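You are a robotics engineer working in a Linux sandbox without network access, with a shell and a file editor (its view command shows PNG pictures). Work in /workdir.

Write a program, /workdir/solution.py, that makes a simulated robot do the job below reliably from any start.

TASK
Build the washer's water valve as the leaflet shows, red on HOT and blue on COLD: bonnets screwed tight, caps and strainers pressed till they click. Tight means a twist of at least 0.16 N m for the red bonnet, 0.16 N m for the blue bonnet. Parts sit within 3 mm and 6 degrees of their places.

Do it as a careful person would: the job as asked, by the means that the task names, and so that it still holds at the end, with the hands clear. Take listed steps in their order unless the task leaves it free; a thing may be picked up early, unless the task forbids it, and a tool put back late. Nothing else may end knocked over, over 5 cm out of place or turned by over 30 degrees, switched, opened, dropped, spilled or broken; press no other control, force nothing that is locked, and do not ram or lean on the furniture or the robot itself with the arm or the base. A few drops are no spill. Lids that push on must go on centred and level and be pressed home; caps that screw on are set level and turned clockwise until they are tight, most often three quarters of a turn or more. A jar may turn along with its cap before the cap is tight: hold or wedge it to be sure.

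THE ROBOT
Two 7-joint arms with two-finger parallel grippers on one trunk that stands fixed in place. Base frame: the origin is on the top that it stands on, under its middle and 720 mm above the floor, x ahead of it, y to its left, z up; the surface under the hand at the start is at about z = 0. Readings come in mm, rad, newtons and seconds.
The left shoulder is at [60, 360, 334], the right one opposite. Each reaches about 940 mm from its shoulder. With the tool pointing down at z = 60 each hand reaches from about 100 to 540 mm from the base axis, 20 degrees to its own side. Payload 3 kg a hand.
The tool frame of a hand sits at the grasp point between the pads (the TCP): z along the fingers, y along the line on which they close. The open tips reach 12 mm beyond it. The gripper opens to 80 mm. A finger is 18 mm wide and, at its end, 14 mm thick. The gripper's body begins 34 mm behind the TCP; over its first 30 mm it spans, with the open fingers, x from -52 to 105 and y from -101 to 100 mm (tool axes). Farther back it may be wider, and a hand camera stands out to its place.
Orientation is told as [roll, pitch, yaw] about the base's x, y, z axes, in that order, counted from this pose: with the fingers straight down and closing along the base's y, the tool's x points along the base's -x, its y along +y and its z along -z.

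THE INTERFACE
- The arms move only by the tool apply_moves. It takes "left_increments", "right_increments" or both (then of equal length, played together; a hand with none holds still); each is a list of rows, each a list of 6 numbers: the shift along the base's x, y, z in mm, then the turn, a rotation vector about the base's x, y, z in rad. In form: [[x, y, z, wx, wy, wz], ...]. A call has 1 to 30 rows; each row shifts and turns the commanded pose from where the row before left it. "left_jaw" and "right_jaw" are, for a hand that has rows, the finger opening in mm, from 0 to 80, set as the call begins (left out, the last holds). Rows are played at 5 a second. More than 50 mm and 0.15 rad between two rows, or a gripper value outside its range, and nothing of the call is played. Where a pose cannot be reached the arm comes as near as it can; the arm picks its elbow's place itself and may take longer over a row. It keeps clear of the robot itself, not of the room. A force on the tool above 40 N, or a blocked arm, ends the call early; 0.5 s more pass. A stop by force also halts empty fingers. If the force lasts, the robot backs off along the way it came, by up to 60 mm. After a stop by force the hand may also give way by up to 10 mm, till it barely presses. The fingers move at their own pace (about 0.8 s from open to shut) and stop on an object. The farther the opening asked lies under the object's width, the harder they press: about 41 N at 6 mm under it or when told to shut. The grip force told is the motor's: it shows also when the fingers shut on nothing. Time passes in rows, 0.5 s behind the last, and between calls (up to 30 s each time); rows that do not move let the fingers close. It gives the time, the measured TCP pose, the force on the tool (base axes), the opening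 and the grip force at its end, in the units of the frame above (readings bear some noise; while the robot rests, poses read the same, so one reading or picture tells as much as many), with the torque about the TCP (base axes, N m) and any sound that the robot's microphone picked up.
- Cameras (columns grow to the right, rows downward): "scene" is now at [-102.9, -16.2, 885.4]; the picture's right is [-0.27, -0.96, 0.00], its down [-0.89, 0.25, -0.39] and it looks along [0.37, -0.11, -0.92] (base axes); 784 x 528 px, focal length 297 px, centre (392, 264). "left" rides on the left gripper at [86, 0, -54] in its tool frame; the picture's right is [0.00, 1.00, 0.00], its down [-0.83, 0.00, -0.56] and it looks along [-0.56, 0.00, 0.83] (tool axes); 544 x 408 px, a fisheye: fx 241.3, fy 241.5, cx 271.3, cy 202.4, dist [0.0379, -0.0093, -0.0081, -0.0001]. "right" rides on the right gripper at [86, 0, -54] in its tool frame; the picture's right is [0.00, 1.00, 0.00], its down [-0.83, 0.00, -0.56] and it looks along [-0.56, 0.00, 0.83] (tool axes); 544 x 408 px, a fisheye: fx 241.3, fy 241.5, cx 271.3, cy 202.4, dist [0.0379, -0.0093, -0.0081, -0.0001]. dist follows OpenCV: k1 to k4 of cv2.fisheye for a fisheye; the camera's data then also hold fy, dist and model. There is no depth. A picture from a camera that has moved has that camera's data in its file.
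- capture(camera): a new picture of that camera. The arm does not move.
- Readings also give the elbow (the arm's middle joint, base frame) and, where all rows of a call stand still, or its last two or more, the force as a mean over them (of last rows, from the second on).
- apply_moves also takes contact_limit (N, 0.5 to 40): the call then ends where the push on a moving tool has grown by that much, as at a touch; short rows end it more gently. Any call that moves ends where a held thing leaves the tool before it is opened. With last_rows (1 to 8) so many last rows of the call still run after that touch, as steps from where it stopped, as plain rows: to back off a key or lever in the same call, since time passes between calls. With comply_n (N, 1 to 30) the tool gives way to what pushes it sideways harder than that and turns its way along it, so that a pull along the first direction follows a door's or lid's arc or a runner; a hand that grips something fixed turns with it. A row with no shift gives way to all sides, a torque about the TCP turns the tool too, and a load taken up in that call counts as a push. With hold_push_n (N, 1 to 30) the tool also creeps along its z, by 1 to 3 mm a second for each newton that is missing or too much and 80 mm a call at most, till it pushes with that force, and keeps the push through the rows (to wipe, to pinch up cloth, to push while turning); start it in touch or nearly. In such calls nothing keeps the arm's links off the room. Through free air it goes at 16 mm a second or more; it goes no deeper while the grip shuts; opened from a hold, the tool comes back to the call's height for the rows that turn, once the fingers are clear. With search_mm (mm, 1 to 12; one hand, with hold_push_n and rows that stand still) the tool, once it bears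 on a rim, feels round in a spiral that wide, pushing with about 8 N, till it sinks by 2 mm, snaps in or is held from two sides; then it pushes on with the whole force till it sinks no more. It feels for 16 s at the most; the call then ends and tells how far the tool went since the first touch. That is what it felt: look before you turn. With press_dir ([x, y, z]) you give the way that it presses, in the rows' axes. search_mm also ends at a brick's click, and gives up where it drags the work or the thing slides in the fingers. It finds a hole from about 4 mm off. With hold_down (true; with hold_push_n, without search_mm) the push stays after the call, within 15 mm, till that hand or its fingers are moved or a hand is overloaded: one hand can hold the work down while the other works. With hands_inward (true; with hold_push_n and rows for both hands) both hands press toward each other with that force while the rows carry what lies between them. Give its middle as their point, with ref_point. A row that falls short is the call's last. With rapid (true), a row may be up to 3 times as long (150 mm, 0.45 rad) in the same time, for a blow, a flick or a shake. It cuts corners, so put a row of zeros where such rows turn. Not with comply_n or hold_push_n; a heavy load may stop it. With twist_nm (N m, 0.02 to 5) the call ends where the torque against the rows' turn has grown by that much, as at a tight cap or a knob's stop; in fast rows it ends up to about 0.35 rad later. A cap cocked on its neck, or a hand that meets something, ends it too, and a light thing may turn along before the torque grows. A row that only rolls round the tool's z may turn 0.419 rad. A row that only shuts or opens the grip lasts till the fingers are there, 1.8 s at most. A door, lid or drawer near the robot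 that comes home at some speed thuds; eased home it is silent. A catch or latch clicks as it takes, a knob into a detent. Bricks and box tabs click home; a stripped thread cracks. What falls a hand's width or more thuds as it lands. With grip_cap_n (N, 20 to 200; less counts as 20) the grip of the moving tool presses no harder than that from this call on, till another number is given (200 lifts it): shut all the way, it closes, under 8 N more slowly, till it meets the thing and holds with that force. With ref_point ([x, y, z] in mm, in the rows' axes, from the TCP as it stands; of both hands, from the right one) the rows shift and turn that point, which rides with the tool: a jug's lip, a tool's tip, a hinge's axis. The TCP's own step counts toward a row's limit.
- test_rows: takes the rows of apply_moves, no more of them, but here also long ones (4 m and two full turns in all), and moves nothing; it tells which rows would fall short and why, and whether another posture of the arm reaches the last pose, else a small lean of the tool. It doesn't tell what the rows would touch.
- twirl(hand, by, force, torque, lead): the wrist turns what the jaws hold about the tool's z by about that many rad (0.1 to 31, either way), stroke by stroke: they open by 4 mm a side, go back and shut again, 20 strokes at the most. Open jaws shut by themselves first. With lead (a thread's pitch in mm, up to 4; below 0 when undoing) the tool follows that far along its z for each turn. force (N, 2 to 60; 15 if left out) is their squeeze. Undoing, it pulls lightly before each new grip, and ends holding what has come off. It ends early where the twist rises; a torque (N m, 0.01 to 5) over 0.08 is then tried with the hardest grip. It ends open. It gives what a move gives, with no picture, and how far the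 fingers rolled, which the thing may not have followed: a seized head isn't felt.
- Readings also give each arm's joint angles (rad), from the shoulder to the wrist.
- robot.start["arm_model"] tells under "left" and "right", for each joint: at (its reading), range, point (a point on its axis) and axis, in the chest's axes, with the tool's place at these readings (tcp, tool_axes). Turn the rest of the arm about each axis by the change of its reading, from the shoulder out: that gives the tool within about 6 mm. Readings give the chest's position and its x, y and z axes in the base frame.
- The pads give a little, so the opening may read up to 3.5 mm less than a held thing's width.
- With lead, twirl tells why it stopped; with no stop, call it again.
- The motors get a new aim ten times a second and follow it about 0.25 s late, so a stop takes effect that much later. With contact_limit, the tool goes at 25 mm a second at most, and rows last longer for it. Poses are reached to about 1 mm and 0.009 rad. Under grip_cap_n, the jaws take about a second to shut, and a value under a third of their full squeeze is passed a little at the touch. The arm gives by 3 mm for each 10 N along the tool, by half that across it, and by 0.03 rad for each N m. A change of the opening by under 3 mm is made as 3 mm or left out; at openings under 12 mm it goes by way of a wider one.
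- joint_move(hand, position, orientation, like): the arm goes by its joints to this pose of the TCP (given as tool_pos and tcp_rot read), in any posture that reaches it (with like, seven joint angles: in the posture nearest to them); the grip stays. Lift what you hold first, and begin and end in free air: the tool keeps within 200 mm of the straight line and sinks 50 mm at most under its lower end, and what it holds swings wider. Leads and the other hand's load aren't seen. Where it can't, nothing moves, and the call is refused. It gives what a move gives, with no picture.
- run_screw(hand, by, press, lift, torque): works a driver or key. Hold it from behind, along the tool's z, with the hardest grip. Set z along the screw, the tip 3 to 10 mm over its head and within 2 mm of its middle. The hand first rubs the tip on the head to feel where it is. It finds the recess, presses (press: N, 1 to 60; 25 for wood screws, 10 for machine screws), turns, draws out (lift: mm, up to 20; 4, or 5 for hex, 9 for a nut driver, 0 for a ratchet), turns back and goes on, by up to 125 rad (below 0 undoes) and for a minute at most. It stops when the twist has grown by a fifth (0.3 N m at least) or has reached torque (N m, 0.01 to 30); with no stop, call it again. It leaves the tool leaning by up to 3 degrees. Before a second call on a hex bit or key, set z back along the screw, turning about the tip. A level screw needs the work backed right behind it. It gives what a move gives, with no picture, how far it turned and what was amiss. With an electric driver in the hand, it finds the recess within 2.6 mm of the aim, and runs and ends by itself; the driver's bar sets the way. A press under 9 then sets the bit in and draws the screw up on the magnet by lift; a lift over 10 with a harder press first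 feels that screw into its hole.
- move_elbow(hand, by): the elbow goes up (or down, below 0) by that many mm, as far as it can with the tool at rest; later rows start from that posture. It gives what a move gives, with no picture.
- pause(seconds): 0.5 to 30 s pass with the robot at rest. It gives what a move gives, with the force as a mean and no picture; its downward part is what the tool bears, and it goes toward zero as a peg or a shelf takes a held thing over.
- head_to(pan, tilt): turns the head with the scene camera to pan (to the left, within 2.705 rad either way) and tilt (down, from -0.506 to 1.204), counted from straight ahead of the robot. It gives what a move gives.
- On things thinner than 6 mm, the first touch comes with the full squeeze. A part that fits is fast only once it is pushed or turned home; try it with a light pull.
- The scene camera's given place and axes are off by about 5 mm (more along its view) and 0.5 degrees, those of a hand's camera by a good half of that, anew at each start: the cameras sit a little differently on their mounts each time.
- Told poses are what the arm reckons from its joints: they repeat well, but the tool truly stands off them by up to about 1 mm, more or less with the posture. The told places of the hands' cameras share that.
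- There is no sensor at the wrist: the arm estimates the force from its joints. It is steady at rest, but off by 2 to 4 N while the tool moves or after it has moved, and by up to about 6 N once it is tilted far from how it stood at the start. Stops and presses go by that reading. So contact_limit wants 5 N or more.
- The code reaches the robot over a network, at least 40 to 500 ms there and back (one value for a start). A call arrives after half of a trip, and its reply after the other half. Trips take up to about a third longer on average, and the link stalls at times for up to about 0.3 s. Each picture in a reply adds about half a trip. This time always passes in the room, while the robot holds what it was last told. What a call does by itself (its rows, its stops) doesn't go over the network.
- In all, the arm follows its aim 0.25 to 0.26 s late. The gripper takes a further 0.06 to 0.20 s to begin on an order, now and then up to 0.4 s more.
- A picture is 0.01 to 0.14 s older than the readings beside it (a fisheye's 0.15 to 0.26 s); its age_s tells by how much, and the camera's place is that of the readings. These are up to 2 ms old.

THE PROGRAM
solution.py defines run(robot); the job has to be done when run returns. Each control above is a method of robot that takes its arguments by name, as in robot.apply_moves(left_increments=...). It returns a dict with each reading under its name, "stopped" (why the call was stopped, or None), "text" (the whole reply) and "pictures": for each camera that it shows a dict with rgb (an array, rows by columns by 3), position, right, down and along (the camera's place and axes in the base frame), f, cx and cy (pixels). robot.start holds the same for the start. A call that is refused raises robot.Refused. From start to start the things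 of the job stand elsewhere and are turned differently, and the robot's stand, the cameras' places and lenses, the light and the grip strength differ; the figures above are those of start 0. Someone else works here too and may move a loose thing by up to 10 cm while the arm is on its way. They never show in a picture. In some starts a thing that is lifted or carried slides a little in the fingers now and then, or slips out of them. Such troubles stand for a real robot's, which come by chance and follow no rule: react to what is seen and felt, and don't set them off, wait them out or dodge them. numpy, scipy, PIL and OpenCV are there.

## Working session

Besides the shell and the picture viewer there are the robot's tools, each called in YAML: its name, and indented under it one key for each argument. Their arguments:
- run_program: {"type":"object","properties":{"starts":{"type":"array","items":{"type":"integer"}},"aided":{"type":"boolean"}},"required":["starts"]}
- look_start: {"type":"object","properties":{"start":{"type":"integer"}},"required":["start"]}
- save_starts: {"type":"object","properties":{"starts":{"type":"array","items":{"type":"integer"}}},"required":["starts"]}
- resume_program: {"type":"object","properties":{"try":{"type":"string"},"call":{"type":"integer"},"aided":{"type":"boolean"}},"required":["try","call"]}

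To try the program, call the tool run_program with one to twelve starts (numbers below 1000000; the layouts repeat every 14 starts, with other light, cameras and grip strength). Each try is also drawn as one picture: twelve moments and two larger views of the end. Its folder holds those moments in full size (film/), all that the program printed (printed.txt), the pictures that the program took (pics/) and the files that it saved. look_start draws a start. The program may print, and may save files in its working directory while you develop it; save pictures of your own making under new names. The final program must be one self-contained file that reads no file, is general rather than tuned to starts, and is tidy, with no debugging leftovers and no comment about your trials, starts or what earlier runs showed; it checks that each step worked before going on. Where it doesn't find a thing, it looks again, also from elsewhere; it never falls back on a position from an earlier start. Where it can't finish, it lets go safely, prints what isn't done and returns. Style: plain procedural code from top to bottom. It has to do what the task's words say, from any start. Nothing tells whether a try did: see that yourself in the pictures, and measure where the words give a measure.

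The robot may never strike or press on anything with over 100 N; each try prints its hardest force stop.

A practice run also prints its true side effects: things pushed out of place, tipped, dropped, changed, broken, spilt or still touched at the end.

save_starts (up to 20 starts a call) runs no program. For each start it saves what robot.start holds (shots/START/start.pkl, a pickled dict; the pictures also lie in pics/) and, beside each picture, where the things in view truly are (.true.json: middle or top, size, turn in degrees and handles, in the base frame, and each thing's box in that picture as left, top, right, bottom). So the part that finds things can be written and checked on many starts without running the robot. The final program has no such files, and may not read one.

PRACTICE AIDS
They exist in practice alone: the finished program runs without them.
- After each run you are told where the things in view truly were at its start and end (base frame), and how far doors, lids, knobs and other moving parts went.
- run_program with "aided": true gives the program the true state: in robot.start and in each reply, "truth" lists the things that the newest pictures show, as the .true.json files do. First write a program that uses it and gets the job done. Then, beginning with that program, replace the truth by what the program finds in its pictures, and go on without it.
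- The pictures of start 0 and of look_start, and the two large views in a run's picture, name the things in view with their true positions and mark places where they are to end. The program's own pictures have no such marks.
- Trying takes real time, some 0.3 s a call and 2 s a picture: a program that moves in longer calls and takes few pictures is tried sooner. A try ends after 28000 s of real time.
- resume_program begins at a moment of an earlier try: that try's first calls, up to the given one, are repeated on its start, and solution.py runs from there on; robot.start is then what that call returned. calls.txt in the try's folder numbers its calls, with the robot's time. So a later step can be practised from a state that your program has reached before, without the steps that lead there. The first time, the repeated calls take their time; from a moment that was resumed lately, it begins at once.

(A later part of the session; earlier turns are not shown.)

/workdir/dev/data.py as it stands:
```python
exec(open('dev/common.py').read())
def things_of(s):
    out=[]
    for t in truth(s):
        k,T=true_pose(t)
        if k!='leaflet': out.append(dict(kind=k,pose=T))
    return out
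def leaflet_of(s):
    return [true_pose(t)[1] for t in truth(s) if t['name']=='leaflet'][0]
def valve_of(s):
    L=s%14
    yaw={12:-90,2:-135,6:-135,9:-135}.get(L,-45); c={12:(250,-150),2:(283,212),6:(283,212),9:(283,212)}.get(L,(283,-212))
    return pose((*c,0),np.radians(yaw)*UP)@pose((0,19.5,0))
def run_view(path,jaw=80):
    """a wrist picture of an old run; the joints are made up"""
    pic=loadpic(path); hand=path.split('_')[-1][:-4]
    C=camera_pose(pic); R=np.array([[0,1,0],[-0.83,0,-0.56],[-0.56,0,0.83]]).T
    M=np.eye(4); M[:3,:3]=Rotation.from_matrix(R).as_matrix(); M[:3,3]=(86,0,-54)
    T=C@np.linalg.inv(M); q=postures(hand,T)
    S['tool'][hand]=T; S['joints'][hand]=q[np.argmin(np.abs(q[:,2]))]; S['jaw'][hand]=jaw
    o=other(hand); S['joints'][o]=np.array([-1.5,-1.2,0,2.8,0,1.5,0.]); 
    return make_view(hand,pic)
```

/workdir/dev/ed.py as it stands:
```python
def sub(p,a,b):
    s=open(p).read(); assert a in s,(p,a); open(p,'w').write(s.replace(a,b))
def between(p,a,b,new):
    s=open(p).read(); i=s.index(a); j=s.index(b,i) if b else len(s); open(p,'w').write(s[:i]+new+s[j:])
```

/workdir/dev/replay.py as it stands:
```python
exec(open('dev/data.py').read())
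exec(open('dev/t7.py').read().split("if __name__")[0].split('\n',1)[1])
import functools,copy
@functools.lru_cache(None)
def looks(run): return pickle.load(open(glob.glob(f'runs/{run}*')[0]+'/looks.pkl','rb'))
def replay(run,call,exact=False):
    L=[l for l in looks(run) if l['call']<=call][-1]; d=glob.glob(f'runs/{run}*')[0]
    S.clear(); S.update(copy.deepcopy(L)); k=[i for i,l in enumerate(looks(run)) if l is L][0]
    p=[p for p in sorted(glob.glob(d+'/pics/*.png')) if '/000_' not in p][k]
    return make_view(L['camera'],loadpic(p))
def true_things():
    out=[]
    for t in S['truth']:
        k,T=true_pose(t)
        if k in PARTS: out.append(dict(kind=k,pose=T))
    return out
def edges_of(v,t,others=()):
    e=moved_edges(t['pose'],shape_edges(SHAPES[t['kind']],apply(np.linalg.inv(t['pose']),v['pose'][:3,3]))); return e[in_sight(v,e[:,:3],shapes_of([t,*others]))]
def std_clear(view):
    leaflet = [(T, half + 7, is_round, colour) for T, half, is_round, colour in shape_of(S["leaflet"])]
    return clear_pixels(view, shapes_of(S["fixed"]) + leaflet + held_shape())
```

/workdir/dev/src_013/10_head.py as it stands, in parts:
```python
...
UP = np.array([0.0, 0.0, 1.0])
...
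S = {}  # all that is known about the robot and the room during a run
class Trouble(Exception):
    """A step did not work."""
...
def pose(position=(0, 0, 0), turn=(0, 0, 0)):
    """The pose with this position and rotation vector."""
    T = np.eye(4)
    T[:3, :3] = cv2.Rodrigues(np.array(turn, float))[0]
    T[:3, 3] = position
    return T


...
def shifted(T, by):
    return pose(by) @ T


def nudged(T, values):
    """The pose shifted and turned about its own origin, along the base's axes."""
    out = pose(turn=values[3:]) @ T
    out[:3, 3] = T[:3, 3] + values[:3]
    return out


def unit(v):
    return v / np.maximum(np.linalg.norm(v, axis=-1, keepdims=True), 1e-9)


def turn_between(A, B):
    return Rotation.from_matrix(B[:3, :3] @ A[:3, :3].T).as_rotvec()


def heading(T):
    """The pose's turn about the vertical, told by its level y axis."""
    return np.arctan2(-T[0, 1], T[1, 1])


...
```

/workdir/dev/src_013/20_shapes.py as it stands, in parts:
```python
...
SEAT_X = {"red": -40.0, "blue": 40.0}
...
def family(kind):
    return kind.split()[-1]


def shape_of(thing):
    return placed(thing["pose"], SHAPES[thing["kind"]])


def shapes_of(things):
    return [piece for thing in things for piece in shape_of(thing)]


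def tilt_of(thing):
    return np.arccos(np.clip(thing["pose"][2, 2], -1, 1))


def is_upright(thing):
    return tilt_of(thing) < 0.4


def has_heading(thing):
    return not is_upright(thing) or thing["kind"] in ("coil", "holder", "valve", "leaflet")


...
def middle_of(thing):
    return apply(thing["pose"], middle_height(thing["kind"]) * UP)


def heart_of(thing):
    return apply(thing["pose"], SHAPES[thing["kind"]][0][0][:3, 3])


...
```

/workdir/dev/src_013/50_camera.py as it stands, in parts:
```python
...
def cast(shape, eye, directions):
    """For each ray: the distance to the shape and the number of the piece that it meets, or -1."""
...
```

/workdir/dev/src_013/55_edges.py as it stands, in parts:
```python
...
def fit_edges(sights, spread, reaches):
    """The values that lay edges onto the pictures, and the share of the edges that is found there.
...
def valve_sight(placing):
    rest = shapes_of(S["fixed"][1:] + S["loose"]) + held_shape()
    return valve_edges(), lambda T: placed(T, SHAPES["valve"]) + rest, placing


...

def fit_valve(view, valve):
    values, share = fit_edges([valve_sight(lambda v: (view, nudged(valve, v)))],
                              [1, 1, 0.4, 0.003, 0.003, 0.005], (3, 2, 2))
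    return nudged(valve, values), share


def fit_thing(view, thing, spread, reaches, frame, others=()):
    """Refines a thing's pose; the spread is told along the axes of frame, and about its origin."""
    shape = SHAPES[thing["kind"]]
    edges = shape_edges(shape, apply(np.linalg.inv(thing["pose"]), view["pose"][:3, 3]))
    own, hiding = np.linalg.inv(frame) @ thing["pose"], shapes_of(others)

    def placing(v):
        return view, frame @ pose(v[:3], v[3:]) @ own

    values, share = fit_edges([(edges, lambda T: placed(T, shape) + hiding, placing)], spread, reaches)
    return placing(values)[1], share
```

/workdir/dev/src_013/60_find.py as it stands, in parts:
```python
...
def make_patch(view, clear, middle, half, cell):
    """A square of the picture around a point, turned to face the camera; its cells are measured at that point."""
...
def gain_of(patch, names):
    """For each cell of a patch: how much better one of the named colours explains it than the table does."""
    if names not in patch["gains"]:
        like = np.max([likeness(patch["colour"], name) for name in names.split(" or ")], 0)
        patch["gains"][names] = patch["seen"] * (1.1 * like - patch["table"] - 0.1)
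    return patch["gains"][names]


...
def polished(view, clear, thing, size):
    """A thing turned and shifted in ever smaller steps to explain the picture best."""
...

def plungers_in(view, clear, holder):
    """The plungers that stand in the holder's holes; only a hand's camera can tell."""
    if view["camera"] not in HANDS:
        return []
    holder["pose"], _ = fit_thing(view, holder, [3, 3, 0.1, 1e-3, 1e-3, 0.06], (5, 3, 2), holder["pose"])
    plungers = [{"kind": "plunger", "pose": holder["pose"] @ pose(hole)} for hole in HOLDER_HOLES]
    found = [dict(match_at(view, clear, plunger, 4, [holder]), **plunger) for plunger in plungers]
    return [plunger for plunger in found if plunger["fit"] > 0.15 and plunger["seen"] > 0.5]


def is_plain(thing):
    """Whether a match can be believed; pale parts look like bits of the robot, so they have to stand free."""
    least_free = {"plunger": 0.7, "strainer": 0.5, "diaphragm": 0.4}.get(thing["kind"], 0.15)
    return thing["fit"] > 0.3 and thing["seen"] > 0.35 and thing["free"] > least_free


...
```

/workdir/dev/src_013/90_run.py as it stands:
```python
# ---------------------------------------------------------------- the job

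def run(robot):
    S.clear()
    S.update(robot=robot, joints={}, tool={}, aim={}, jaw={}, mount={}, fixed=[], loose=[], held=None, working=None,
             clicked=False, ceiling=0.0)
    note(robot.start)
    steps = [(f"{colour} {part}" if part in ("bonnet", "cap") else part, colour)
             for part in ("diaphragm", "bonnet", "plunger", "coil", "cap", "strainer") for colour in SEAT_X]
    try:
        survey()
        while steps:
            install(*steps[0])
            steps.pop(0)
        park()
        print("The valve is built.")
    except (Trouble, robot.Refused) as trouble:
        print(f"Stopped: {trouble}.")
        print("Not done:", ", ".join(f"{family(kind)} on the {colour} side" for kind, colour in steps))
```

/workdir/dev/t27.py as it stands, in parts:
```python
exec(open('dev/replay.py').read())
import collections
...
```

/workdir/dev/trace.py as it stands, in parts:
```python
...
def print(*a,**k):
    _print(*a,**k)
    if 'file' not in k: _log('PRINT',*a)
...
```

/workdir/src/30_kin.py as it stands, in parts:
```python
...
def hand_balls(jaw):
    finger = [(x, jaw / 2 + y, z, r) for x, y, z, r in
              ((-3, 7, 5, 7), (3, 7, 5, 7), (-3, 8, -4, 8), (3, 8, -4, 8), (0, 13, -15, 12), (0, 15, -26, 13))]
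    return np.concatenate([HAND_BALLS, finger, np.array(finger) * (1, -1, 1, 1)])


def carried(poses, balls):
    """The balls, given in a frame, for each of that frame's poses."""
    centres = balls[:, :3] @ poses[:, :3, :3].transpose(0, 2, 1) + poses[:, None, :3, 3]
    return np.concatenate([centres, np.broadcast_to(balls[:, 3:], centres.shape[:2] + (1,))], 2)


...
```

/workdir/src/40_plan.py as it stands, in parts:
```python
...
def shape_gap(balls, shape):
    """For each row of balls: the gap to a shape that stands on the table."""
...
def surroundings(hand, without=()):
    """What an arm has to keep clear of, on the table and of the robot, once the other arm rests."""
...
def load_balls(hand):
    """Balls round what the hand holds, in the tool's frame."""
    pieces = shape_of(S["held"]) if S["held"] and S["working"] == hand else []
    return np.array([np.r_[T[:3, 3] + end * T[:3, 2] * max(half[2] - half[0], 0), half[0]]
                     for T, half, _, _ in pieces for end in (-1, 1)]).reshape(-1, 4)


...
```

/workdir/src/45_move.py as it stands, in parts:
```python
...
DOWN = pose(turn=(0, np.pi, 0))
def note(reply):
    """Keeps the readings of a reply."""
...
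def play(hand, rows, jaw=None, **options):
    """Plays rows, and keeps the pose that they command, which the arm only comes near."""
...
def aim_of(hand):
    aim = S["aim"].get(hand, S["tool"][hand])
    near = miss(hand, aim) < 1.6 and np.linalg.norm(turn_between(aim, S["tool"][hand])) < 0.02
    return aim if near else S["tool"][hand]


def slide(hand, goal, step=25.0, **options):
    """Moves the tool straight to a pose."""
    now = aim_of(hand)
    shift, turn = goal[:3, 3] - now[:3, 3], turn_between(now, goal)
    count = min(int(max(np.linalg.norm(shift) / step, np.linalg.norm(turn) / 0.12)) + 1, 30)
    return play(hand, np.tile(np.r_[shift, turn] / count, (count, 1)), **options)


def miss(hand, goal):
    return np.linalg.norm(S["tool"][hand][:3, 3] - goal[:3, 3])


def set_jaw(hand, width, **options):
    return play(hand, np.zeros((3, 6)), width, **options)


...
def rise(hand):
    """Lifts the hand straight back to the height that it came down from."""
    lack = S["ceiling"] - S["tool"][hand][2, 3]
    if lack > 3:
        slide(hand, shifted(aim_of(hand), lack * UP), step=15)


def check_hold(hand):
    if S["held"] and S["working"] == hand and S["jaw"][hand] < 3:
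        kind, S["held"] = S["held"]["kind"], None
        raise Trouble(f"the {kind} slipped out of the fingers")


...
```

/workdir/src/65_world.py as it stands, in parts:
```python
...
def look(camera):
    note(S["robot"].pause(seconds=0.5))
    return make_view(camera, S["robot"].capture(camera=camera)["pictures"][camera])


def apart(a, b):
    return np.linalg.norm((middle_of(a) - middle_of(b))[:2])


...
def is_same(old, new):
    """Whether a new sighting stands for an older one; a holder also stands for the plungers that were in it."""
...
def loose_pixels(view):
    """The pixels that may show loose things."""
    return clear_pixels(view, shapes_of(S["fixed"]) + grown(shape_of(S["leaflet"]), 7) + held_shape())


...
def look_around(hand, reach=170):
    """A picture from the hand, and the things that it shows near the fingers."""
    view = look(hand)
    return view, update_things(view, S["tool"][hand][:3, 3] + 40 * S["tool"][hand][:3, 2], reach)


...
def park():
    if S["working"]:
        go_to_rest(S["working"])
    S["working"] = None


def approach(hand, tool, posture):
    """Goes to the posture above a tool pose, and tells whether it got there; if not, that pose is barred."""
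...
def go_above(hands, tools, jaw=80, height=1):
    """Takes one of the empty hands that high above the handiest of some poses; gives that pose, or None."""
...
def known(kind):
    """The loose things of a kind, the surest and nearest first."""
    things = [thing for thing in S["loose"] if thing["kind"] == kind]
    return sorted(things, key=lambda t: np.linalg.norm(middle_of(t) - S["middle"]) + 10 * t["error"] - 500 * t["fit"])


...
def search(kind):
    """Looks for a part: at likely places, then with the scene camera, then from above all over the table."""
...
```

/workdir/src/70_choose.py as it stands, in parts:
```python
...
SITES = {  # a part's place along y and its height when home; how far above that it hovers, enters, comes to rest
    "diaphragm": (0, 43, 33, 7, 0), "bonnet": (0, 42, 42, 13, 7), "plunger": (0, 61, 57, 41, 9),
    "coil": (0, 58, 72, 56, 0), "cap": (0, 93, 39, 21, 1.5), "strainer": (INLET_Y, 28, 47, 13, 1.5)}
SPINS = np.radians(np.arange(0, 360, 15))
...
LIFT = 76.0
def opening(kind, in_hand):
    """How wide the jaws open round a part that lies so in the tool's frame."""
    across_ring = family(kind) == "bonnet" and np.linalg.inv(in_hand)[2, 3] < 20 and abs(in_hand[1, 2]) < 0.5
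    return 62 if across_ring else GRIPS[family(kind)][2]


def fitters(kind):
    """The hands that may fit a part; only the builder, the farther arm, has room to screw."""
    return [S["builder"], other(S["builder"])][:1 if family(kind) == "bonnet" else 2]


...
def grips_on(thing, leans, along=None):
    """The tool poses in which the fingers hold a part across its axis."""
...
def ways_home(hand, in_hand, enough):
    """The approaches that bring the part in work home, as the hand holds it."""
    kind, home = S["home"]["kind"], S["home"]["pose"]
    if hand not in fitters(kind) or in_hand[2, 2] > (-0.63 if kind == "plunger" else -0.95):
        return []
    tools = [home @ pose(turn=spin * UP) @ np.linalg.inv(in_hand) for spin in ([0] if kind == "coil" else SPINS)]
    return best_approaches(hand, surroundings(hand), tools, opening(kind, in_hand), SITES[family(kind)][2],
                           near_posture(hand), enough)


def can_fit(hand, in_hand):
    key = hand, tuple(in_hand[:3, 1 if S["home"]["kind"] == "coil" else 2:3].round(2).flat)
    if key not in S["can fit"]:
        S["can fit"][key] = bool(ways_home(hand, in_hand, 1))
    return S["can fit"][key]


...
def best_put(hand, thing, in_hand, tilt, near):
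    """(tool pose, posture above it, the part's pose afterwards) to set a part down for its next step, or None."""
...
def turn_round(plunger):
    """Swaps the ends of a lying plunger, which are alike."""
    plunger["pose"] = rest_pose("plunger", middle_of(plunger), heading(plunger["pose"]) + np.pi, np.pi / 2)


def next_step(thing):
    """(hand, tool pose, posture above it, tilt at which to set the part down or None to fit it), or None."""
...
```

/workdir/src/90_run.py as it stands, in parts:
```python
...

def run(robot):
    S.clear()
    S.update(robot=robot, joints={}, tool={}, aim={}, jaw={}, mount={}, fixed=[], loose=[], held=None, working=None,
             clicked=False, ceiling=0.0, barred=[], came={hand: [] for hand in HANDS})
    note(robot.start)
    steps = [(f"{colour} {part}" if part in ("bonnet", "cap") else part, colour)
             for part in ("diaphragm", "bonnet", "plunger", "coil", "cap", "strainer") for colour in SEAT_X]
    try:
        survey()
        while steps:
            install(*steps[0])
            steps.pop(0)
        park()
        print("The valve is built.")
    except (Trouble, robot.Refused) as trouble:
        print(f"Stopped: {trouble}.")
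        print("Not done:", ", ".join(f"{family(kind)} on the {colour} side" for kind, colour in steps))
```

```bash
cd /workdir && cat > src/80_handle.py <<'E'
# ---------------------------------------------------------------- taking parts and setting them down

def forget(thing):
    S["loose"] = [t for t in S["loose"] if t is not thing]


def has_room(around, tool, jaw):
    """Whether the hand can still come straight down to a pose, now that the things around it are seen afresh."""
    balls = carried(np.array([shifted(tool, z * UP) for z in (0, 20, 40)]), hand_balls(jaw))
    return shape_gap(balls, around["shape"]).min() > 0.5


def lower(hand, tool, beyond):
    """Goes gently down till the hand touches something, or is that far under a pose; gives the height left."""
    way = S["tool"][hand][2, 3] - tool[2, 3] + beyond
    if way > 0.5:
        slide(hand, shifted(aim_of(hand), -way * UP), step=2.5, contact_limit=6)
    return S["tool"][hand][2, 3] - tool[2, 3]


def sharpened(view, thing):
    """A loose part laid onto the picture's edges, with the share of its edges that is found."""
    spread = [2, 2, 0.2, 1e-3, 1e-3, 0.08 if has_heading(thing) else 1e-3]
    others = [t for t in S["fixed"] + S["loose"] if t["kind"] != thing["kind"] or apart(t, thing) > 30]
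    T, share = fit_thing(view, thing, spread, (5, 4, 3, 2, 2), pose(heart_of(thing)), others)
    return dict(thing, pose=T, share=share)


def look_closely(hand, thing):
    """A part as the hand's camera shows it now, or None; its former pose is tried along with the fresh sighting."""
    view, seen = look_around(hand)
    rivals = [new for new in seen if new["kind"] == thing["kind"] and apart(new, thing) < 45]
    again = polished(view, loose_pixels(view), thing, 42)
    if is_plain(again) and thing["kind"] != "plunger":
        rivals.append(again)
    now = max((sharpened(view, rival) for rival in rivals), key=lambda t: t["share"] * t["gain"], default=None)
    if now is None and thing["kind"] == "plunger":  # its steel may mirror the table, and show by its edges alone
        now = next((t for t in [sharpened(view, thing)] if t["share"] > 0.55), None)
    forget(thing)
    if now:
        S["loose"] = [old for old in S["loose"] if not is_same(old, now)] + [now]
        if not has_heading(now):
            now["pose"] = pose(now["pose"][:3, 3], heading(thing["pose"]) * UP)
        elif now["kind"] == "plunger" and now["pose"][:3, 2] @ thing["pose"][:3, 2] < -0.5:
            turn_round(now)
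    return now


def grip(hand, thing, tool):
    """Comes straight down on a part and shuts the fingers on it."""
    kind, in_hand = thing["kind"], np.linalg.inv(tool) @ thing["pose"]
    set_jaw(hand, opening(kind, in_hand))
    slide(hand, shifted(tool, 45 * UP))
    slide(hand, tool, contact_limit=8)
    if miss(hand, tool) > 3:
        S["barred"].append((hand, tool))
        raise Trouble(f"the hand is stopped on its way down to the {kind}")
    set_jaw(hand, 0)
    if not 14 < opening(kind, in_hand) - S["jaw"][hand] < 27:
        raise Trouble(f"the fingers do not feel the {kind} where it was seen")
    forget(thing)
    S["held"] = {"kind": kind, "pose": in_hand}


def pick(hand, thing, tool, posture):
    """Looks at a part from above, grips it and lifts it; tells False if things no longer stand as planned."""
    now = look_closely(hand, thing) if approach(hand, tool, posture) else None
    if now is None or apart(now, thing) > 14 or np.linalg.norm(turn_between(thing["pose"], now["pose"])) > 0.3:
        return False
    in_hand = np.linalg.inv(tool) @ thing["pose"]
    tool = now["pose"] @ np.linalg.inv(in_hand)
    if not has_room(surroundings(hand, [now]), tool, opening(now["kind"], in_hand)):
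        return False
    grip(hand, now, tool)
    rise(hand)
    return True


def measure_hold(hand, view):
    """Brings the held part's pose in the hand up to date; it may have slid or swung between the fingers."""
    check_hold(hand)
    tool, held = S["tool"][hand], S["held"]

    def fit_from(x, z, swing):
        thing = dict(held, pose=tool @ pose((x, 0, z), (0, swing, 0)) @ held["pose"])
        T, share = fit_thing(view, thing, [0.8, 0.6, 1.5, 0.005, 0.02, 1e-3], (4, 3, 2, 2), tool)
        return share - 0.01 * np.linalg.norm(heart_of(dict(held, pose=T)) - heart_of(shown)), T

    shown = dict(held, pose=tool @ held["pose"])
    slides = [(x * z, z, 0) for z in (3, 6) for x in (-0.8, 0, 0.8)] + [(0, 9, 0), (0, 0, -0.13), (0, 0, 0.13)]
    fits = [fit_from(*by) for by in slides]
    stayed = fit_from(0, 0, 0)
    _, T = max(fits + [(stayed[0] + 0.04, stayed[1])], key=lambda fit: fit[0])
    held["pose"] = np.linalg.inv(tool) @ T


def let_go(hand):
    """Opens the fingers, and lifts them clear."""
    check_hold(hand)
    set_jaw(hand, opening(S["held"]["kind"], S["held"]["pose"]))
    S["held"] = None
    rise(hand)
    set_jaw(hand, 80)


def put(hand, tilt):
    """Sets the held part down on a free place of the table, at this tilt."""
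    held, kind = S["held"], S["held"]["kind"]
    for _ in range(5):
        plan = best_put(hand, dict(held, pose=S["tool"][hand] @ held["pose"]), held["pose"], tilt, S["joints"][hand])
        if plan is None:
            break
        tool, posture, settled = plan
        place = tool @ held["pose"]
        if not approach(hand, tool, posture):
            continue
        measure_hold(hand, look_around(hand)[0])
        tool, around = place @ np.linalg.inv(held["pose"]), surroundings(hand)
        load = carried(tool[None], load_balls(hand))
        if has_room(around, tool, opening(kind, held["pose"])) and shape_gap(load, around["shape"]) > 5:
            slide(hand, shifted(tool, 14 * UP))
            if lower(hand, tool, 6) > 9:
                S["barred"].append((hand, tool))
                rise(hand)
                continue
            let_go(hand)
            S["loose"].append({"kind": kind, "pose": settled, "error": 12.0, "fit": 1.0})
            look_around(hand)
            return
    raise Trouble(f"there is no place to set the {kind} down")


def first_step(kind):
    for thing in known(kind):
        step = next_step(thing)
        if step:
            return thing, step
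    S["loose"], S["barred"] = [thing for thing in S["loose"] if thing["kind"] != kind], []
    raise Trouble(f"no hand can get at the {kind}")


def fetch(kind):
    """Brings a part into a hand that can fit it, by way of the table and the other hand where needed."""
    for _ in range(14):
        if not known(kind):
            search(kind)
        thing, (hand, tool, posture, tilt) = first_step(kind)
        if pick(hand, thing, tool, posture):
            if tilt is None:
                return
            put(hand, tilt)
    raise Trouble(f"the {kind} does not come to hand")


E
python - <<'E'
exec(open('dev/ed.py').read())
sub('src/45_move.py','''        slide(hand, shifted(aim_of(hand), lack * UP), step=15)
''','''        slide(hand, shifted(aim_of(hand), lack * UP), step=15)
    check_hold(hand)
''')
E
cat > dev/t29.py <<'E'
exec(open('dev/replay.py').read())
import collections
R=collections.defaultdict(list); t0=time.time(); n=0
for run in sys.argv[1:]:
    for L in looks(run):
        if not L['held'] or L['camera']=='scene': continue
        v=replay(run,L['call']); h=L['camera']; T=S['tool'][h]; k=L['held']['kind']; P0=L['held']['pose']
        c=[t for t in true_things() if t['kind']==k and np.linalg.norm(middle_of(t)-T[:3,3])<60]
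        if not c: continue
        t=min(c,key=lambda t:np.linalg.norm(middle_of(t)-T[:3,3])); o=[]
        lean=abs(T[2,2])<.9
        for by in (0,2,4.5,7):
            S['held']=dict(kind=k,pose=np.linalg.inv(T)@shifted(T@P0,by*UP)); measure_hold(h,v); n+=1
            e=dict(kind=k,pose=T@S['held']['pose']); d=middle_of(t)-middle_of(e)
            if by==0: P1=e; a=np.degrees(turn_between(P0,S['held']['pose'])[1]); o.append(f'{np.hypot(*d[:2]):.1f},{d[2]:.1f},{a:.0f}deg')
            else:
                d=middle_of(P1)-middle_of(e); o.append(f'{np.linalg.norm(d):.1f}')
        R[family(k)+('/lean' if lean else '')].append(' '.join(o))
for k in sorted(R): print(k,' | '.join(R[k]))
print((time.time()-t0)/n)
E
python dev/t29.py 013_start196 013_start201 013_start208 013_start207 013_start205
```

```text
bonnet 1.2,-0.8,0deg 0.9 0.3 0.5 | 1.0,-0.8,-0deg 0.9 0.2 0.5 | 0.2,-1.9,-7deg 1.2 2.4 4.1 | 0.5,-0.2,0deg 0.6 2.4 0.1 | 0.9,-1.2,-5deg 1.4 1.4 0.7 | 1.5,-0.9,0deg 0.3 2.2 2.9 | 1.1,-0.5,-0deg 1.0 0.8 0.2 | 1.0,-0.7,0deg 0.1 0.4 0.3 | 2.5,0.7,-5deg 1.7 1.6 3.2 | 1.3,-0.6,0deg 1.0 1.0 0.1 | 1.5,-1.3,-1deg 1.1 1.2 1.2 | 1.1,-0.8,0deg 0.1 0.7 0.1 | 1.3,-1.1,-0deg 0.1 1.2 0.1 | 0.9,-0.4,-0deg 0.1 0.2 2.0
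bonnet/lean 1.9,0.6,1deg 1.9 3.6 4.8 | 0.0,-1.0,7deg 1.8 4.0 7.3 | 1.4,-1.5,2deg 2.1 3.7 7.2 | 1.3,-1.4,2deg 1.7 3.1 4.9 | 0.7,0.2,-1deg 0.1 0.2 0.4 | 0.3,-0.4,0deg 0.2 0.3 0.3 | 1.2,-1.9,1deg 1.3 2.2 4.8 | 2.6,0.0,-1deg 2.4 0.6 1.9 | 0.6,-0.7,1deg 1.4 3.7 6.2 | 1.8,-1.0,2deg 1.0 2.4 4.2
cap 1.2,0.0,7deg 0.2 1.6 1.7 | 1.2,-0.9,6deg 1.9 1.6 1.8 | 0.8,0.0,0deg 0.3 0.2 0.5 | 1.7,-0.2,0deg 0.1 1.4 0.1 | 2.2,0.4,0deg 0.2 0.0 0.2
coil 0.9,-0.4,-0deg 0.2 0.0 0.1 | 1.4,-0.7,-1deg 0.0 0.3 0.3 | 1.4,-0.3,-0deg 0.1 0.4 0.2 | 0.5,-0.9,-1deg 0.4 2.4 0.1 | 1.0,-0.1,-8deg 1.7 5.1 5.0
diaphragm 0.2,-1.1,-0deg 0.2 0.7 0.5 | 0.5,-0.2,-0deg 0.4 1.0 0.2 | 0.9,0.2,-0deg 0.5 1.4 0.3 | 0.8,-0.7,-1deg 0.4 0.5 0.4 | 0.7,-0.6,-0deg 0.2 0.2 0.7 | 0.8,-0.6,-0deg 0.3 0.2 0.2 | 0.2,-0.3,-0deg 0.4 1.2 0.9 | 1.3,-0.8,-0deg 0.2 0.6 0.4 | 0.2,-0.8,-0deg 0.3 0.3 0.0 | 0.7,-0.2,-0deg 0.3 1.1 0.5 | 1.3,-0.6,-0deg 0.3 0.2 0.1 | 0.8,-0.6,-0deg 0.5 1.2 0.9 | 0.5,-0.7,-0deg 0.5 1.3 1.2 | 0.4,-0.4,-0deg 0.1 0.9 1.1 | 0.3,-0.2,0deg 0.4 2.7 3.2
plunger 0.8,-0.8,-0deg 0.6 0.5 0.3 | 0.6,-0.8,-1deg 1.4 2.9 4.4 | 1.0,-0.0,-0deg 0.4 0.3 0.2 | 0.7,-1.3,-0deg 1.8 3.5 2.3 | 0.6,-0.9,-0deg 0.0 0.8 0.9 | 0.7,-0.2,-0deg 0.1 1.7 0.7 | 2.8,0.3,-1deg 3.6 4.1 6.3 | 1.9,-0.9,0deg 0.3 3.6 0.2 | 2.1,-0.8,-0deg 0.3 0.2 2.4 | 0.5,-0.9,0deg 0.3 1.5 2.3 | 0.4,-0.6,-0deg 0.3 0.4 0.1
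plunger/lean 1.1,0.9,-0deg 1.3 0.3 0.7 | 1.4,7.4,-1deg 3.2 5.9 8.6
strainer 0.9,-0.1,-0deg 3.4 3.8 0.2 | 1.1,0.3,-0deg 0.3 0.2 0.2 | 1.3,0.2,0deg 0.3 0.3 0.1 | 1.3,-0.6,-1deg 0.7 0.8 12.0 | 1.7,-0.5,-0deg 0.5 0.7 0.2 | 1.0,-1.5,-1deg 0.5 0.7 0.8
strainer/lean 0.5,-0.9,-0deg 1.5 0.8 2.6
0.1685799152954765
```

```bash
cd /workdir && python - <<'E'
exec(open('dev/ed.py').read())
sub('src/60_find.py','''def plungers_in(''','''def gains_along(patch, shape):
    """For each cell of a patch: the distance to a shape, and the gain of the colour that it shows there."""
    depth, piece = cast(shape, patch["eye"], unit(patch["points"] - patch["eye"]))
    gains = np.array([gain_of(patch, name) for name in [p[3] for p in shape] + ["table"]])
    return depth, np.take_along_axis(gains, piece[None], 0)[0]


def backdrop(view, middle):
    """A patch round a point, with what the valve and the table would show there."""
    patch = make_patch(view, ~view["hidden"], middle, 50, 0.7)
    patch["behind"] = gains_along(patch, shapes_of(S["fixed"]))
    return patch


def evidence(patch, thing):
    """For each cell that a part covers: how much better the part explains it than the backdrop does."""
    (depth, gain), (far, without) = gains_along(patch, shape_of(thing)), patch["behind"]
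    return (gain - without)[depth < far]


def plungers_in(''')
E
cat > dev/t29.py <<'E'
exec(open('dev/replay.py').read())
D=[]
for run in sys.argv[1:]:
    for L in looks(run):
        if not L['held'] or L['camera']=='scene': continue
        v=replay(run,L['call']); h=L['camera']; T=S['tool'][h]; k=L['held']['kind']; P0=L['held']['pose']
        c=[t for t in true_things() if t['kind']==k and np.linalg.norm(middle_of(t)-T[:3,3])<60]
        if not c: continue
        t=min(c,key=lambda t:np.linalg.norm(middle_of(t)-T[:3,3])); lean=abs(T[2,2])<.9
        e0=dict(kind=k,pose=T@P0); slid=np.linalg.norm(middle_of(t)-middle_of(e0))>2.6
        patch=backdrop(v,heart_of(e0)); N=np.abs(evidence(patch,e0)).sum()
        for by in (0,) if slid else (0,2,4,6.5):
            C=[]; b=dict(kind=k,pose=shifted(T@P0,by*UP))
            for drop in (0,1.5,3,4.5,6,7.5,9):
                b2=dict(kind=k,pose=shifted(b['pose'],-drop*UP))
                P,sh=fit_thing(v,b2,[0.5,0.6,1.0,0.005,0.02,1e-3],(3,2,2),T); e=dict(kind=k,pose=P)
                d=middle_of(t if slid else e0)-middle_of(e)
                C.append((drop,sh,evidence(patch,e).sum()/N,evidence(patch,b2).sum()/N,np.linalg.norm(heart_of(e)-heart_of(b)),np.hypot(*d[:2]),d[2]))
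            D.append((family(k)+('/lean' if lean else ''),-1 if slid else by,np.array(C),run[-3:],L['call']))
pickle.dump(D,open('/tmp/hold.pkl','wb'))
E
time python dev/t29.py 013_start196 013_start201 013_start208 013_start207 013_start205 013_start198
cat > dev/t30.py <<'E'
import pickle,numpy as np,collections
np.set_printoptions(precision=1,suppress=True,linewidth=200)
D=pickle.load(open('/tmp/hold.pkl','rb'))
for name,f in (('null',lambda C:-C[:,0]),('edge',lambda C:C[:,1]-.01*C[:,4]),('col',lambda C:C[:,2]-.01*C[:,4]),('colraw',lambda C:C[:,3]-.005*C[:,0]),('both',lambda C:C[:,1]+C[:,2]-.02*C[:,4]),('both2',lambda C:C[:,1]+2*C[:,2]-.02*C[:,4])):
    R=collections.defaultdict(list)
    for k,by,C,_,_ in D:
        c=C[f(C).argmax()]; R[k,by].append(np.hypot(c[5],c[6]))
    print(name)
    for k in sorted({k for k,_ in R}): print('   ',f'{k:14}',*[f'{by}: {np.median(R[k,by]):.1f}/{max(R[k,by]):.1f}' for by in (0,2,4,6.5,-1) if R[k,by]],sep='  ')
E
python dev/t30.py; grep -h "search_mm" runs/013*/log.txt | cut -c1-330 | head
```

```text
null
     bonnet          0: 0.7/1.3  2: 1.7/2.4  4: 3.6/4.5  6.5: 5.9/7.0
     bonnet/lean     0: 1.0/1.5  2: 2.1/2.8  4: 4.0/4.6  6.5: 6.5/6.7
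     cap             0: 0.8/1.2  2: 1.0/1.8  4: 3.3/3.9  6.5: 6.4/6.7
     coil            0: 1.2/1.9  2: 2.0/2.3  4: 3.2/3.8  6.5: 7.5/7.9
     diaphragm       0: 1.1/1.4  2: 1.3/2.0  4: 3.3/4.4  6.5: 6.5/7.2
     plunger         0: 0.9/1.3  2: 1.1/1.9  4: 3.6/4.2  6.5: 6.5/7.7
     plunger/lean    0: 1.1/1.1  2: 1.2/1.2  4: 4.3/4.3  6.5: 6.3/6.3  -1: 6.6/6.6
     strainer        0: 0.3/0.4  2: 0.6/0.7  4: 3.5/3.6  6.5: 6.9/7.0  -1: 3.8/4.8
     strainer/lean   0: 1.7/1.7  2: 3.0/3.0  4: 4.5/4.5  6.5: 6.9/6.9
edge
     bonnet          0: 0.8/1.3  2: 1.1/2.4  4: 1.1/2.5  6.5: 1.1/3.1
     bonnet/lean     0: 1.1/1.5  2: 1.3/2.8  4: 1.4/4.2  6.5: 1.3/3.9
     cap             0: 0.8/1.2  2: 1.0/1.8  4: 0.9/3.0  6.5: 1.0/2.2
     coil            0: 1.2/3.1  2: 1.2/2.2  4: 1.4/2.7  6.5: 1.2/3.1
     diaphragm       0: 1.1/1.4  2: 1.3/1.9  4: 1.4/1.8  6.5: 1.3/1.9
     plunger         0: 0.9/3.7  2: 0.9/1.9  4: 0.9/3.3  6.5: 0.9/4.0
     plunger/lean    0: 1.1/1.1  2: 1.1/1.1  4: 0.8/0.8  6.5: 1.1/1.1  -1: 6.6/6.6
     strainer        0: 0.3/0.4  2: 0.6/0.7  4: 0.3/0.4  6.5: 0.6/0.7  -1: 1.7/2.5
     strainer/lean   0: 1.7/1.7  2: 3.0/3.0  4: 2.3/2.3  6.5: 5.5/5.5
col
     bonnet          0: 0.7/1.3  2: 1.3/2.4  4: 2.1/4.0  6.5: 2.5/5.0
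     bonnet/lean     0: 1.1/2.9  2: 1.5/2.8  4: 1.7/4.6  6.5: 1.5/4.0
     cap             0: 0.8/1.2  2: 1.0/1.8  4: 1.3/3.0  6.5: 1.6/2.4
     coil            0: 1.2/1.9  2: 2.0/2.3  4: 2.7/3.2  6.5: 2.3/4.4
     diaphragm       0: 1.1/1.4  2: 1.3/1.9  4: 1.2/1.8  6.5: 1.3/1.9
     plunger         0: 0.9/1.3  2: 1.1/1.9  4: 1.8/3.7  6.5: 1.2/7.7
     plunger/lean    0: 1.1/1.1  2: 1.2/1.2  4: 4.3/4.3  6.5: 6.3/6.3  -1: 6.6/6.6
     strainer        0: 0.3/0.4  2: 0.6/0.7  4: 0.4/1.2  6.5: 0.6/0.7  -1: 1.7/3.3
     strainer/lean   0: 1.7/1.7  2: 3.0/3.0  4: 4.5/4.5  6.5: 4.1/4.1
colraw
     bonnet          0: 0.7/1.3  2: 1.1/2.4  4: 1.1/3.4  6.5: 1.1/2.7
     bonnet/lean     0: 1.1/4.3  2: 1.4/3.8  4: 1.8/4.6  6.5: 1.4/3.5
     cap             0: 0.8/1.2  2: 0.8/1.8  4: 0.9/1.6  6.5: 0.8/1.8
     coil            0: 1.2/1.9  2: 1.2/2.2  4: 1.4/2.7  6.5: 1.2/3.1
     diaphragm       0: 1.1/1.4  2: 1.3/2.0  4: 1.3/2.0  6.5: 1.3/2.0
     plunger         0: 0.9/1.3  2: 1.1/1.9  4: 1.3/3.7  6.5: 1.2/7.7
     plunger/lean    0: 1.1/1.1  2: 1.2/1.2  4: 4.3/4.3  6.5: 6.3/6.3  -1: 6.6/6.6
     strainer        0: 0.3/0.4  2: 0.4/0.4  4: 0.3/0.4  6.5: 0.4/0.4  -1: 2.2/3.3
     strainer/lean   0: 1.7/1.7  2: 3.0/3.0  4: 4.5/4.5  6.5: 6.9/6.9
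both
     bonnet          0: 0.8/1.3  2: 1.1/2.4  4: 1.1/2.5  6.5: 1.1/3.1
     bonnet/lean     0: 1.1/2.9  2: 1.3/2.8  4: 1.6/4.6  6.5: 1.3/3.9
     cap             0: 0.8/1.2  2: 1.0/1.8  4: 0.9/3.0  6.5: 1.0/2.2
     coil            0: 1.2/1.9  2: 1.2/2.2  4: 1.4/2.7  6.5: 1.2/3.1
     diaphragm       0: 1.1/1.4  2: 1.3/1.9  4: 1.3/1.8  6.5: 1.3/1.9
     plunger         0: 0.9/1.3  2: 0.9/1.9  4: 0.9/3.3  6.5: 0.9/4.0
     plunger/lean    0: 1.1/1.1  2: 1.1/1.1  4: 1.1/1.1  6.5: 1.1/1.1  -1: 6.6/6.6
     strainer        0: 0.3/0.4  2: 0.6/0.7  4: 0.3/0.4  6.5: 0.6/0.7  -1: 1.7/2.5
     strainer/lean   0: 1.7/1.7  2: 3.0/3.0  4: 2.3/2.3  6.5: 5.5/5.5
both2
     bonnet          0: 0.7/1.3  2: 1.1/2.4  4: 1.1/2.5  6.5: 1.1/3.1
     bonnet/lean     0: 1.1/2.9  2: 1.3/2.8  4: 1.6/4.6  6.5: 1.3/3.9
     cap             0: 0.8/1.2  2: 1.0/1.8  4: 0.9/3.0  6.5: 1.0/2.2
     coil            0: 1.2/1.9  2: 1.2/2.2  4: 1.4/2.7  6.5: 1.2/3.1
     diaphragm       0: 1.1/1.4  2: 1.3/1.9  4: 1.2/1.8  6.5: 1.3/1.9
     plunger         0: 0.9/1.3  2: 0.9/1.9  4: 1.0/3.3  6.5: 0.9/7.7
     plunger/lean    0: 1.1/1.1  2: 1.1/1.1  4: 1.1/1.1  6.5: 1.1/1.1  -1: 6.6/6.6
     strainer        0: 0.3/0.4  2: 0.6/0.7  4: 0.3/0.4  6.5: 0.6/0.7  -1: 1.7/3.3
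     strainer/lean   0: 1.7/1.7  2: 3.0/3.0  4: 2.3/2.3  6.5: 4.1/4.1
[282  676s]      apply_moves {'hold_push_n': 8, 'search_mm': 4} [ 267.5 -171.7   90.1] F [0.2, 0.1, 0.8] w 35.7 stopped in row 5 (left hand): it sank and bears again, or is held from two sides {"left joints allow a turn about the tool's z of": [2.618, -4.189], 'the left tool went since the first touch': [0.0, -0.1, -41.7]}
[335  811s]      apply_moves {'hold_push_n': 8, 'search_mm': 4} [ 268.9 -171.4  116.2] F [-0.5, 1.6, 0.0] w 25.2 stopped in row 5 (left hand): it sank and bears again, or is held from two sides {"left joints allow a turn about the tool's z of": [4.189, -1.745], 'the left tool went since the first touch': [0.1, 0.6, -0.8], 'heard
[272  768s]      apply_moves {'hold_push_n': 8, 'search_mm': 4} [ 322.5 -227.8   90.2] F [0.9, -1.6, 1.2] w 35.5 stopped in row 5 (left hand): it sank and bears again, or is held from two sides {"left joints allow a turn about the tool's z of": [2.443, -4.189], 'the left tool went since the first touch': [-1.2, 0.2, -0.1]}
[122  268s]      apply_moves {'hold_push_n': 8, 'search_mm': 4} [266.1 170.   63.1] F [-0.4, -0.6, -0.1] w 6.4 stopped in row 5 (right hand): it sank and bears again, or is held from two sides {"right joints allow a turn about the tool's z of": [2.793, -4.189], 'the right tool went since the first touch': [-0.9, -1.5, 0.1]}
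[245  651s]      apply_moves {'hold_push_n': 8, 'search_mm': 4} [ 267.4 -171.5   90.1] F [-1.1, 0.6, 1.0] w 35.7 stopped in row 5 (left hand): it sank and bears again, or is held from two sides {"left joints allow a turn about the tool's z of": [2.618, -4.363], 'the left tool went since the first touch': [1.1, 1.6, -44.6]}
real	1m8.383s
user	1m8.343s
sys	0m0.196s
```

```bash
cd /workdir && cat > src/85_fit.py <<'E'
# ---------------------------------------------------------------- fitting parts to the valve

TIGHT = 0.22  # N m, with a margin over the 0.16 asked for
PITCH = 2.0


def bring_above(hand, attempt):
    """Carries the held part over its site and looks at both; gives the tool's pose for the part being home."""
    held, valve = S["held"], S["fixed"][0]["pose"]
    for _ in range(4):
        found = ways_home(hand, held["pose"], 3 + attempt)
        if not found:
            break
        _, tool, posture = found[attempt % len(found)]
        if approach(hand, tool, posture):
            place, view = np.linalg.inv(valve) @ tool @ held["pose"], look(hand)
            measure_hold(hand, view)
            return fit_valve(view, valve) @ place @ np.linalg.inv(held["pose"])
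    put(hand, held["tilt"])
    raise Trouble(f"the hand has no room to fit the {held['kind']} as it holds it")


def insert(hand, kind, tool):
    """Lowers the held part till it rests in its site, feeling round where it meets a rim."""
    _, _, _, entry, rest = SITES[family(kind)]
    slide(hand, shifted(tool, (entry + 5) * UP))
    for _ in range(3):
        left = lower(hand, tool, 3)
        check_hold(hand)
        if left < rest + 2.5:
            return
        play(hand, np.zeros((5, 6)), hold_push_n=8, search_mm=4, press_dir=[0, 0, -1])
    raise Trouble(f"the {kind} does not go in")


def press(hand, kind):
    for force in (12, 18, 24, 30):
        if not S["clicked"]:
            play(hand, np.zeros((8, 6)), hold_push_n=force, press_dir=[0, 0, -1])
    if not S["clicked"]:
        raise Trouble(f"the {kind} does not click")


def screw(hand, kind):
    """Turns the bonnet till the twist shows it tight; one that binds early is taken off again."""
    turned = 0.0
    for _ in range(4):
        reply = note(S["robot"].twirl(hand=hand, by=12, force=30, torque=TIGHT, lead=PITCH))
        turned += reply["fingers rolled"]
        if reply["stopped"]:
            break
    if turned > 12 and "twist" in str(reply["stopped"]):
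        return
    note(S["robot"].twirl(hand=hand, by=-min(turned + 3, 30), force=40, lead=-PITCH))
    set_jaw(hand, 0)
    raise Trouble(f"the {kind} does not screw down")


def seen_on_site(view):
    """The part in work as a picture shows it on its site, or None."""
    home = S["home"]
    patch = backdrop(view, heart_of(home))

    def likeliest(poses):
        return max((dict(home, pose=T) for T in poses), key=lambda thing: evidence(patch, thing).sum())

    thing = likeliest(shifted(home["pose"], z * UP) for z in range(0, min(SITES[family(home["kind"])][3], 21) + 1, 3))
    if home["kind"] == "coil":
        T = likeliest(thing["pose"] @ pose(turn=spin * UP) for spin in SPINS)["pose"]
        starts = [dict(home, pose=T @ pose(turn=by * UP)) for by in np.linspace(-0.21, 0.21, 7)]
        thing = likeliest(fit_thing(view, start, [1, 1, 1, 1e-3, 1e-3, 0.1], (4, 3, 2, 2), T, S["fixed"])[0]
                          for start in starts)
    gains = evidence(patch, thing)
    return thing if gains.sum() > -0.15 * np.abs(gains).sum() else None


def look_at_site():
    """Looks at the site of the part in work, for a coil from the terminals' side; gives the part there, or None."""
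    kind, T = S["home"]["kind"], S["home"]["pose"]
    tools = [tool for tool in grips_on(S["home"], [0]) if kind != "coil" or tool[:3, 0] @ T[:3, 1] > 0]
    if go_above(fitters(kind), tools, 40, SITES[family(kind)][2]) is None:
        raise Trouble(f"no hand gets above the place for the {kind}")
    return seen_on_site(look(S["working"]))


def fit_part(attempt):
    """Takes the held part home, and makes sure of it: by the twist, by the click, or else by a look."""
    hand, kind = S["working"], S["held"]["kind"]
    tool = bring_above(hand, attempt)
    S["clicked"] = False
    insert(hand, kind, tool)
    if family(kind) == "bonnet":
        screw(hand, kind)
    if family(kind) in ("cap", "strainer"):
        press(hand, kind)
    let_go(hand)
    if kind in ("diaphragm", "plunger", "coil"):
        thing, home = look_at_site(), S["home"]["pose"]
        if thing is None or thing["pose"][2, 3] > home[2, 3] + 4.5 or abs(turn_between(thing["pose"], home)[2]) > 0.055:
            raise Trouble(f"the {kind} does not sit right")


def recover():
    """Lifts the hand clear after a mishap; an empty hand looks around, and takes up a part that lies on the site."""
    hand = S["working"]
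    if hand:
        rise(hand)
    if hand is None or S["held"]:
        return
    set_jaw(hand, 80)
    look_around(hand, 300)
    thing = look_at_site()
    if thing:
        kind = thing["kind"]
        tools = [tool for tool in grips_on(thing, [0]) if can_fit(S["working"], np.linalg.inv(tool) @ thing["pose"])]
        tool = go_above([S["working"]], tools or grips_on(thing, [0]), opening(kind, DOWN), LIFT)
        if tool is None:
            raise Trouble(f"no hand can get at the {kind} on the valve")
        grip(S["working"], thing, tool)
        rise(S["working"])


def install(kind, colour):
    y, z = SITES[family(kind)][:2]
    S["home"] = {"kind": kind, "pose": S["fixed"][0]["pose"] @ pose((SEAT_X[colour], y, z))}
    for attempt in range(10):
        S["can fit"] = {}
        try:
            if attempt:
                recover()
            if S["held"] is None:
                fetch(kind)
            fit_part(attempt)
            S["fixed"].append(S["home"])
            return
        except Trouble as trouble:
            print(f"{trouble}; trying again")
    raise Trouble(f"the {kind} could not be fitted")


E
python - <<'E'
exec(open('dev/ed.py').read())
f='src/80_handle.py'
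between(f,'def measure_hold','def let_go','''def measure_hold(hand, view):
    """Brings the held part's pose in the hand up to date; it may have slid down between the fingers."""
    check_hold(hand)
    tool, held = S["tool"][hand], S["held"]
    before = dict(held, pose=tool @ held["pose"])
    patch = backdrop(view, heart_of(before))
    scale, fits = np.abs(evidence(patch, before)).sum() + 1, []
    for drop in np.arange(0, 10, 1.5):
        start = dict(held, pose=shifted(before["pose"], -drop * UP))
        T, share = fit_thing(view, start, [0.5, 0.6, 1, 0.005, 0.02, 1e-3], (4, 3, 2, 2), tool)
        after = dict(held, pose=T)
        moved = np.linalg.norm(heart_of(after) - heart_of(before))
        fits.append((share + evidence(patch, after).sum() / scale - 0.02 * moved, T))
    held["pose"] = np.linalg.inv(tool) @ max(fits, key=lambda fit: fit[0])[1]


''')
sub(f,'''    if not 14 < opening(kind, in_hand) - S["jaw"][hand] < 27:
''','''    if not 14 < opening(kind, in_hand) - S["jaw"][hand] < 27:
        set_jaw(hand, opening(kind, in_hand))
''')
sub(f,'''{"kind": kind, "pose": in_hand}''','''{"kind": kind, "pose": in_hand, "tilt": tilt_of(thing)}''')
sub(f,'''    T, share = fit_thing(view, thing, spread, (5, 4, 3, 2, 2), pose(heart_of(thing)), others)
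    return dict(thing, pose=T, share=share)
''','''    turns = (0, -0.1, 0.1, -0.2, 0.2) if thing["kind"] == "coil" and is_upright(thing) else [0]
    starts = [dict(thing, pose=thing["pose"] @ pose(turn=by * UP)) for by in turns]
    fits = [fit_thing(view, start, spread, (5, 4, 3, 2, 2), pose(heart_of(thing)), others) for start in starts]
    patch = backdrop(view, heart_of(thing))
    T, share = max(fits, key=lambda fit: evidence(patch, dict(thing, pose=fit[0])).sum())
    return dict(thing, pose=T, share=share)
''')
sub('src/70_choose.py','''    if hand not in fitters(kind) or in_hand[2, 2] > (-0.63 if kind == "plunger" else -0.95):''','''    if hand not in fitters(kind) or -in_hand[2, 2] < np.cos({"plunger": 0.89, "bonnet": 0.08}.get(family(kind), 0.2)):''')
between('src/55_edges.py','def fit_valve','def fit_thing','''def fit_valve(view, valve):
    values, _ = fit_edges([valve_sight(lambda v: (view, nudged(valve, v)))],
                          [1, 1, 0.4, 0.003, 0.003, 0.005], (4, 3, 2, 2))
    return nudged(valve, values)


''')
between('src/90_run.py','        park()\n        print("The valve',None,'''        print("The valve is built.")
    except (Trouble, robot.Refused) as trouble:
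        print(f"Stopped: {trouble}.")
        print("Not done:", ", ".join(f"{family(kind)} on the {colour} side" for kind, colour in steps))
    try:
        withdraw()
    except (Trouble, robot.Refused) as trouble:
        print(f"The hands are not put away: {trouble}.")
''')
sub('src/90_run.py','''def run(robot):''','''def withdraw():
    """Puts down what a hand still holds, and takes the arm out of the way."""
    hand, S["barred"] = S["working"], []
    if hand:
        rise(hand)
        if S["held"]:
            put(hand, S["held"]["tilt"])
        set_jaw(hand, 80)
        park()


def run(robot):''')
E
cat >> dev/common.py <<'E'
def site_of(kind,colour): return pose((SEAT_X[colour],*SITES[family(kind)][:2]))
STEPS=[(f"{colour} {part}" if part in ("bonnet", "cap") else part, colour) for part in ("diaphragm", "bonnet", "plunger", "coil", "cap", "strainer") for colour in SEAT_X]
E
cat > dev/t27.py <<'E'
exec(open('dev/replay.py').read())
import collections
R=collections.defaultdict(list)
for run in sys.argv[1:]:
    for L in looks(run):
        if L['camera']=='scene' or L['camera'] not in L['mount'] or L['held']: continue
        T=L['tool'][L['camera']]; n=len(L['fixed'])-1
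        if n>=12 or np.linalg.norm(T[:2,3]-L['middle'][:2])>80: continue
        v=replay(run,L['call']); V=S['fixed'][0]['pose']
        for m in (n,n+1):
            if m>=12 or (m>n and n%2): continue
            k,c=STEPS[m]; t=S['home']=dict(kind=k,pose=V@site_of(k,c))
            pres=[x for x in true_things() if x['kind']==k and np.linalg.norm(middle_of(x)-middle_of(t))<6]
            if len(R[(family(k),bool(pres))])>13: continue
            r=seen_on_site(v); p=backdrop(v,heart_of(t)); g=evidence(p,r or t)
            R[(family(k),bool(pres))].append((f"z{r['pose'][2,3]-t['pose'][2,3]:.0f}"+(f" yaw{np.degrees(turn_between(pres[0]['pose'],r['pose'])[2]):.1f}" if k=='coil' and pres else '') if r else 'None')+f'({g.sum()/np.abs(g).sum():.2f})')
for k in sorted(R): print(k,*R[k])
E
time python dev/t27.py 013_start196 013_start201 013_start207 013_start205 013_start198 013_start208
```

```text
('bonnet', False) None(-0.96) None(-0.94) None(-0.94) None(-0.97) None(-0.92) None(-0.80)
('bonnet', True) z0(1.00) z3(0.99) z0(1.00) z0(0.99) z3(0.99) z3(0.99) z0(1.00) z0(0.99) z3(0.99) z3(0.99) z0(1.00) z0(0.99)
('cap', False) None(-1.00) None(-0.90)
('cap', True) z3(1.00) z0(1.00) z0(1.00) z0(1.00)
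('coil', False) None(-0.96) None(-0.98) None(-0.95)
('coil', True) z0 yaw0.8(0.91) z1 yaw-26.7(0.92) z2 yaw-30.5(0.91) z1 yaw1.6(0.84) z1 yaw1.4(0.92)
('diaphragm', False) None(-0.82) None(-0.72) None(-0.78) None(-0.99) None(-0.73) None(-0.98)
('diaphragm', True) z3(0.67) z3(0.71) z3(0.61) z3(0.59) z3(0.70) z3(0.79) z3(0.78) z3(0.62) z3(0.63) z3(0.74) z3(0.78) z3(0.73)
('plunger', False) None(-1.00) None(-0.95) None(-0.90) None(-1.00) None(-0.51) None(-0.74) None(-0.84) None(-0.74) None(-0.86) None(-0.74) None(-0.82) None(-0.78) None(-0.87) None(-0.72)
('plunger', True) z3(0.91) z6(0.90) z0(0.77) z0(0.83) z3(0.76) z3(0.61) z0(0.95) z0(0.87) z3(0.52) z0(0.93)
('strainer', False) None(-0.84) None(-0.82)
('strainer', True) z3(0.41) z3(0.70) z3(0.21) z3(0.51)
real	0m20.676s
user	0m20.648s
sys	0m0.120s
```

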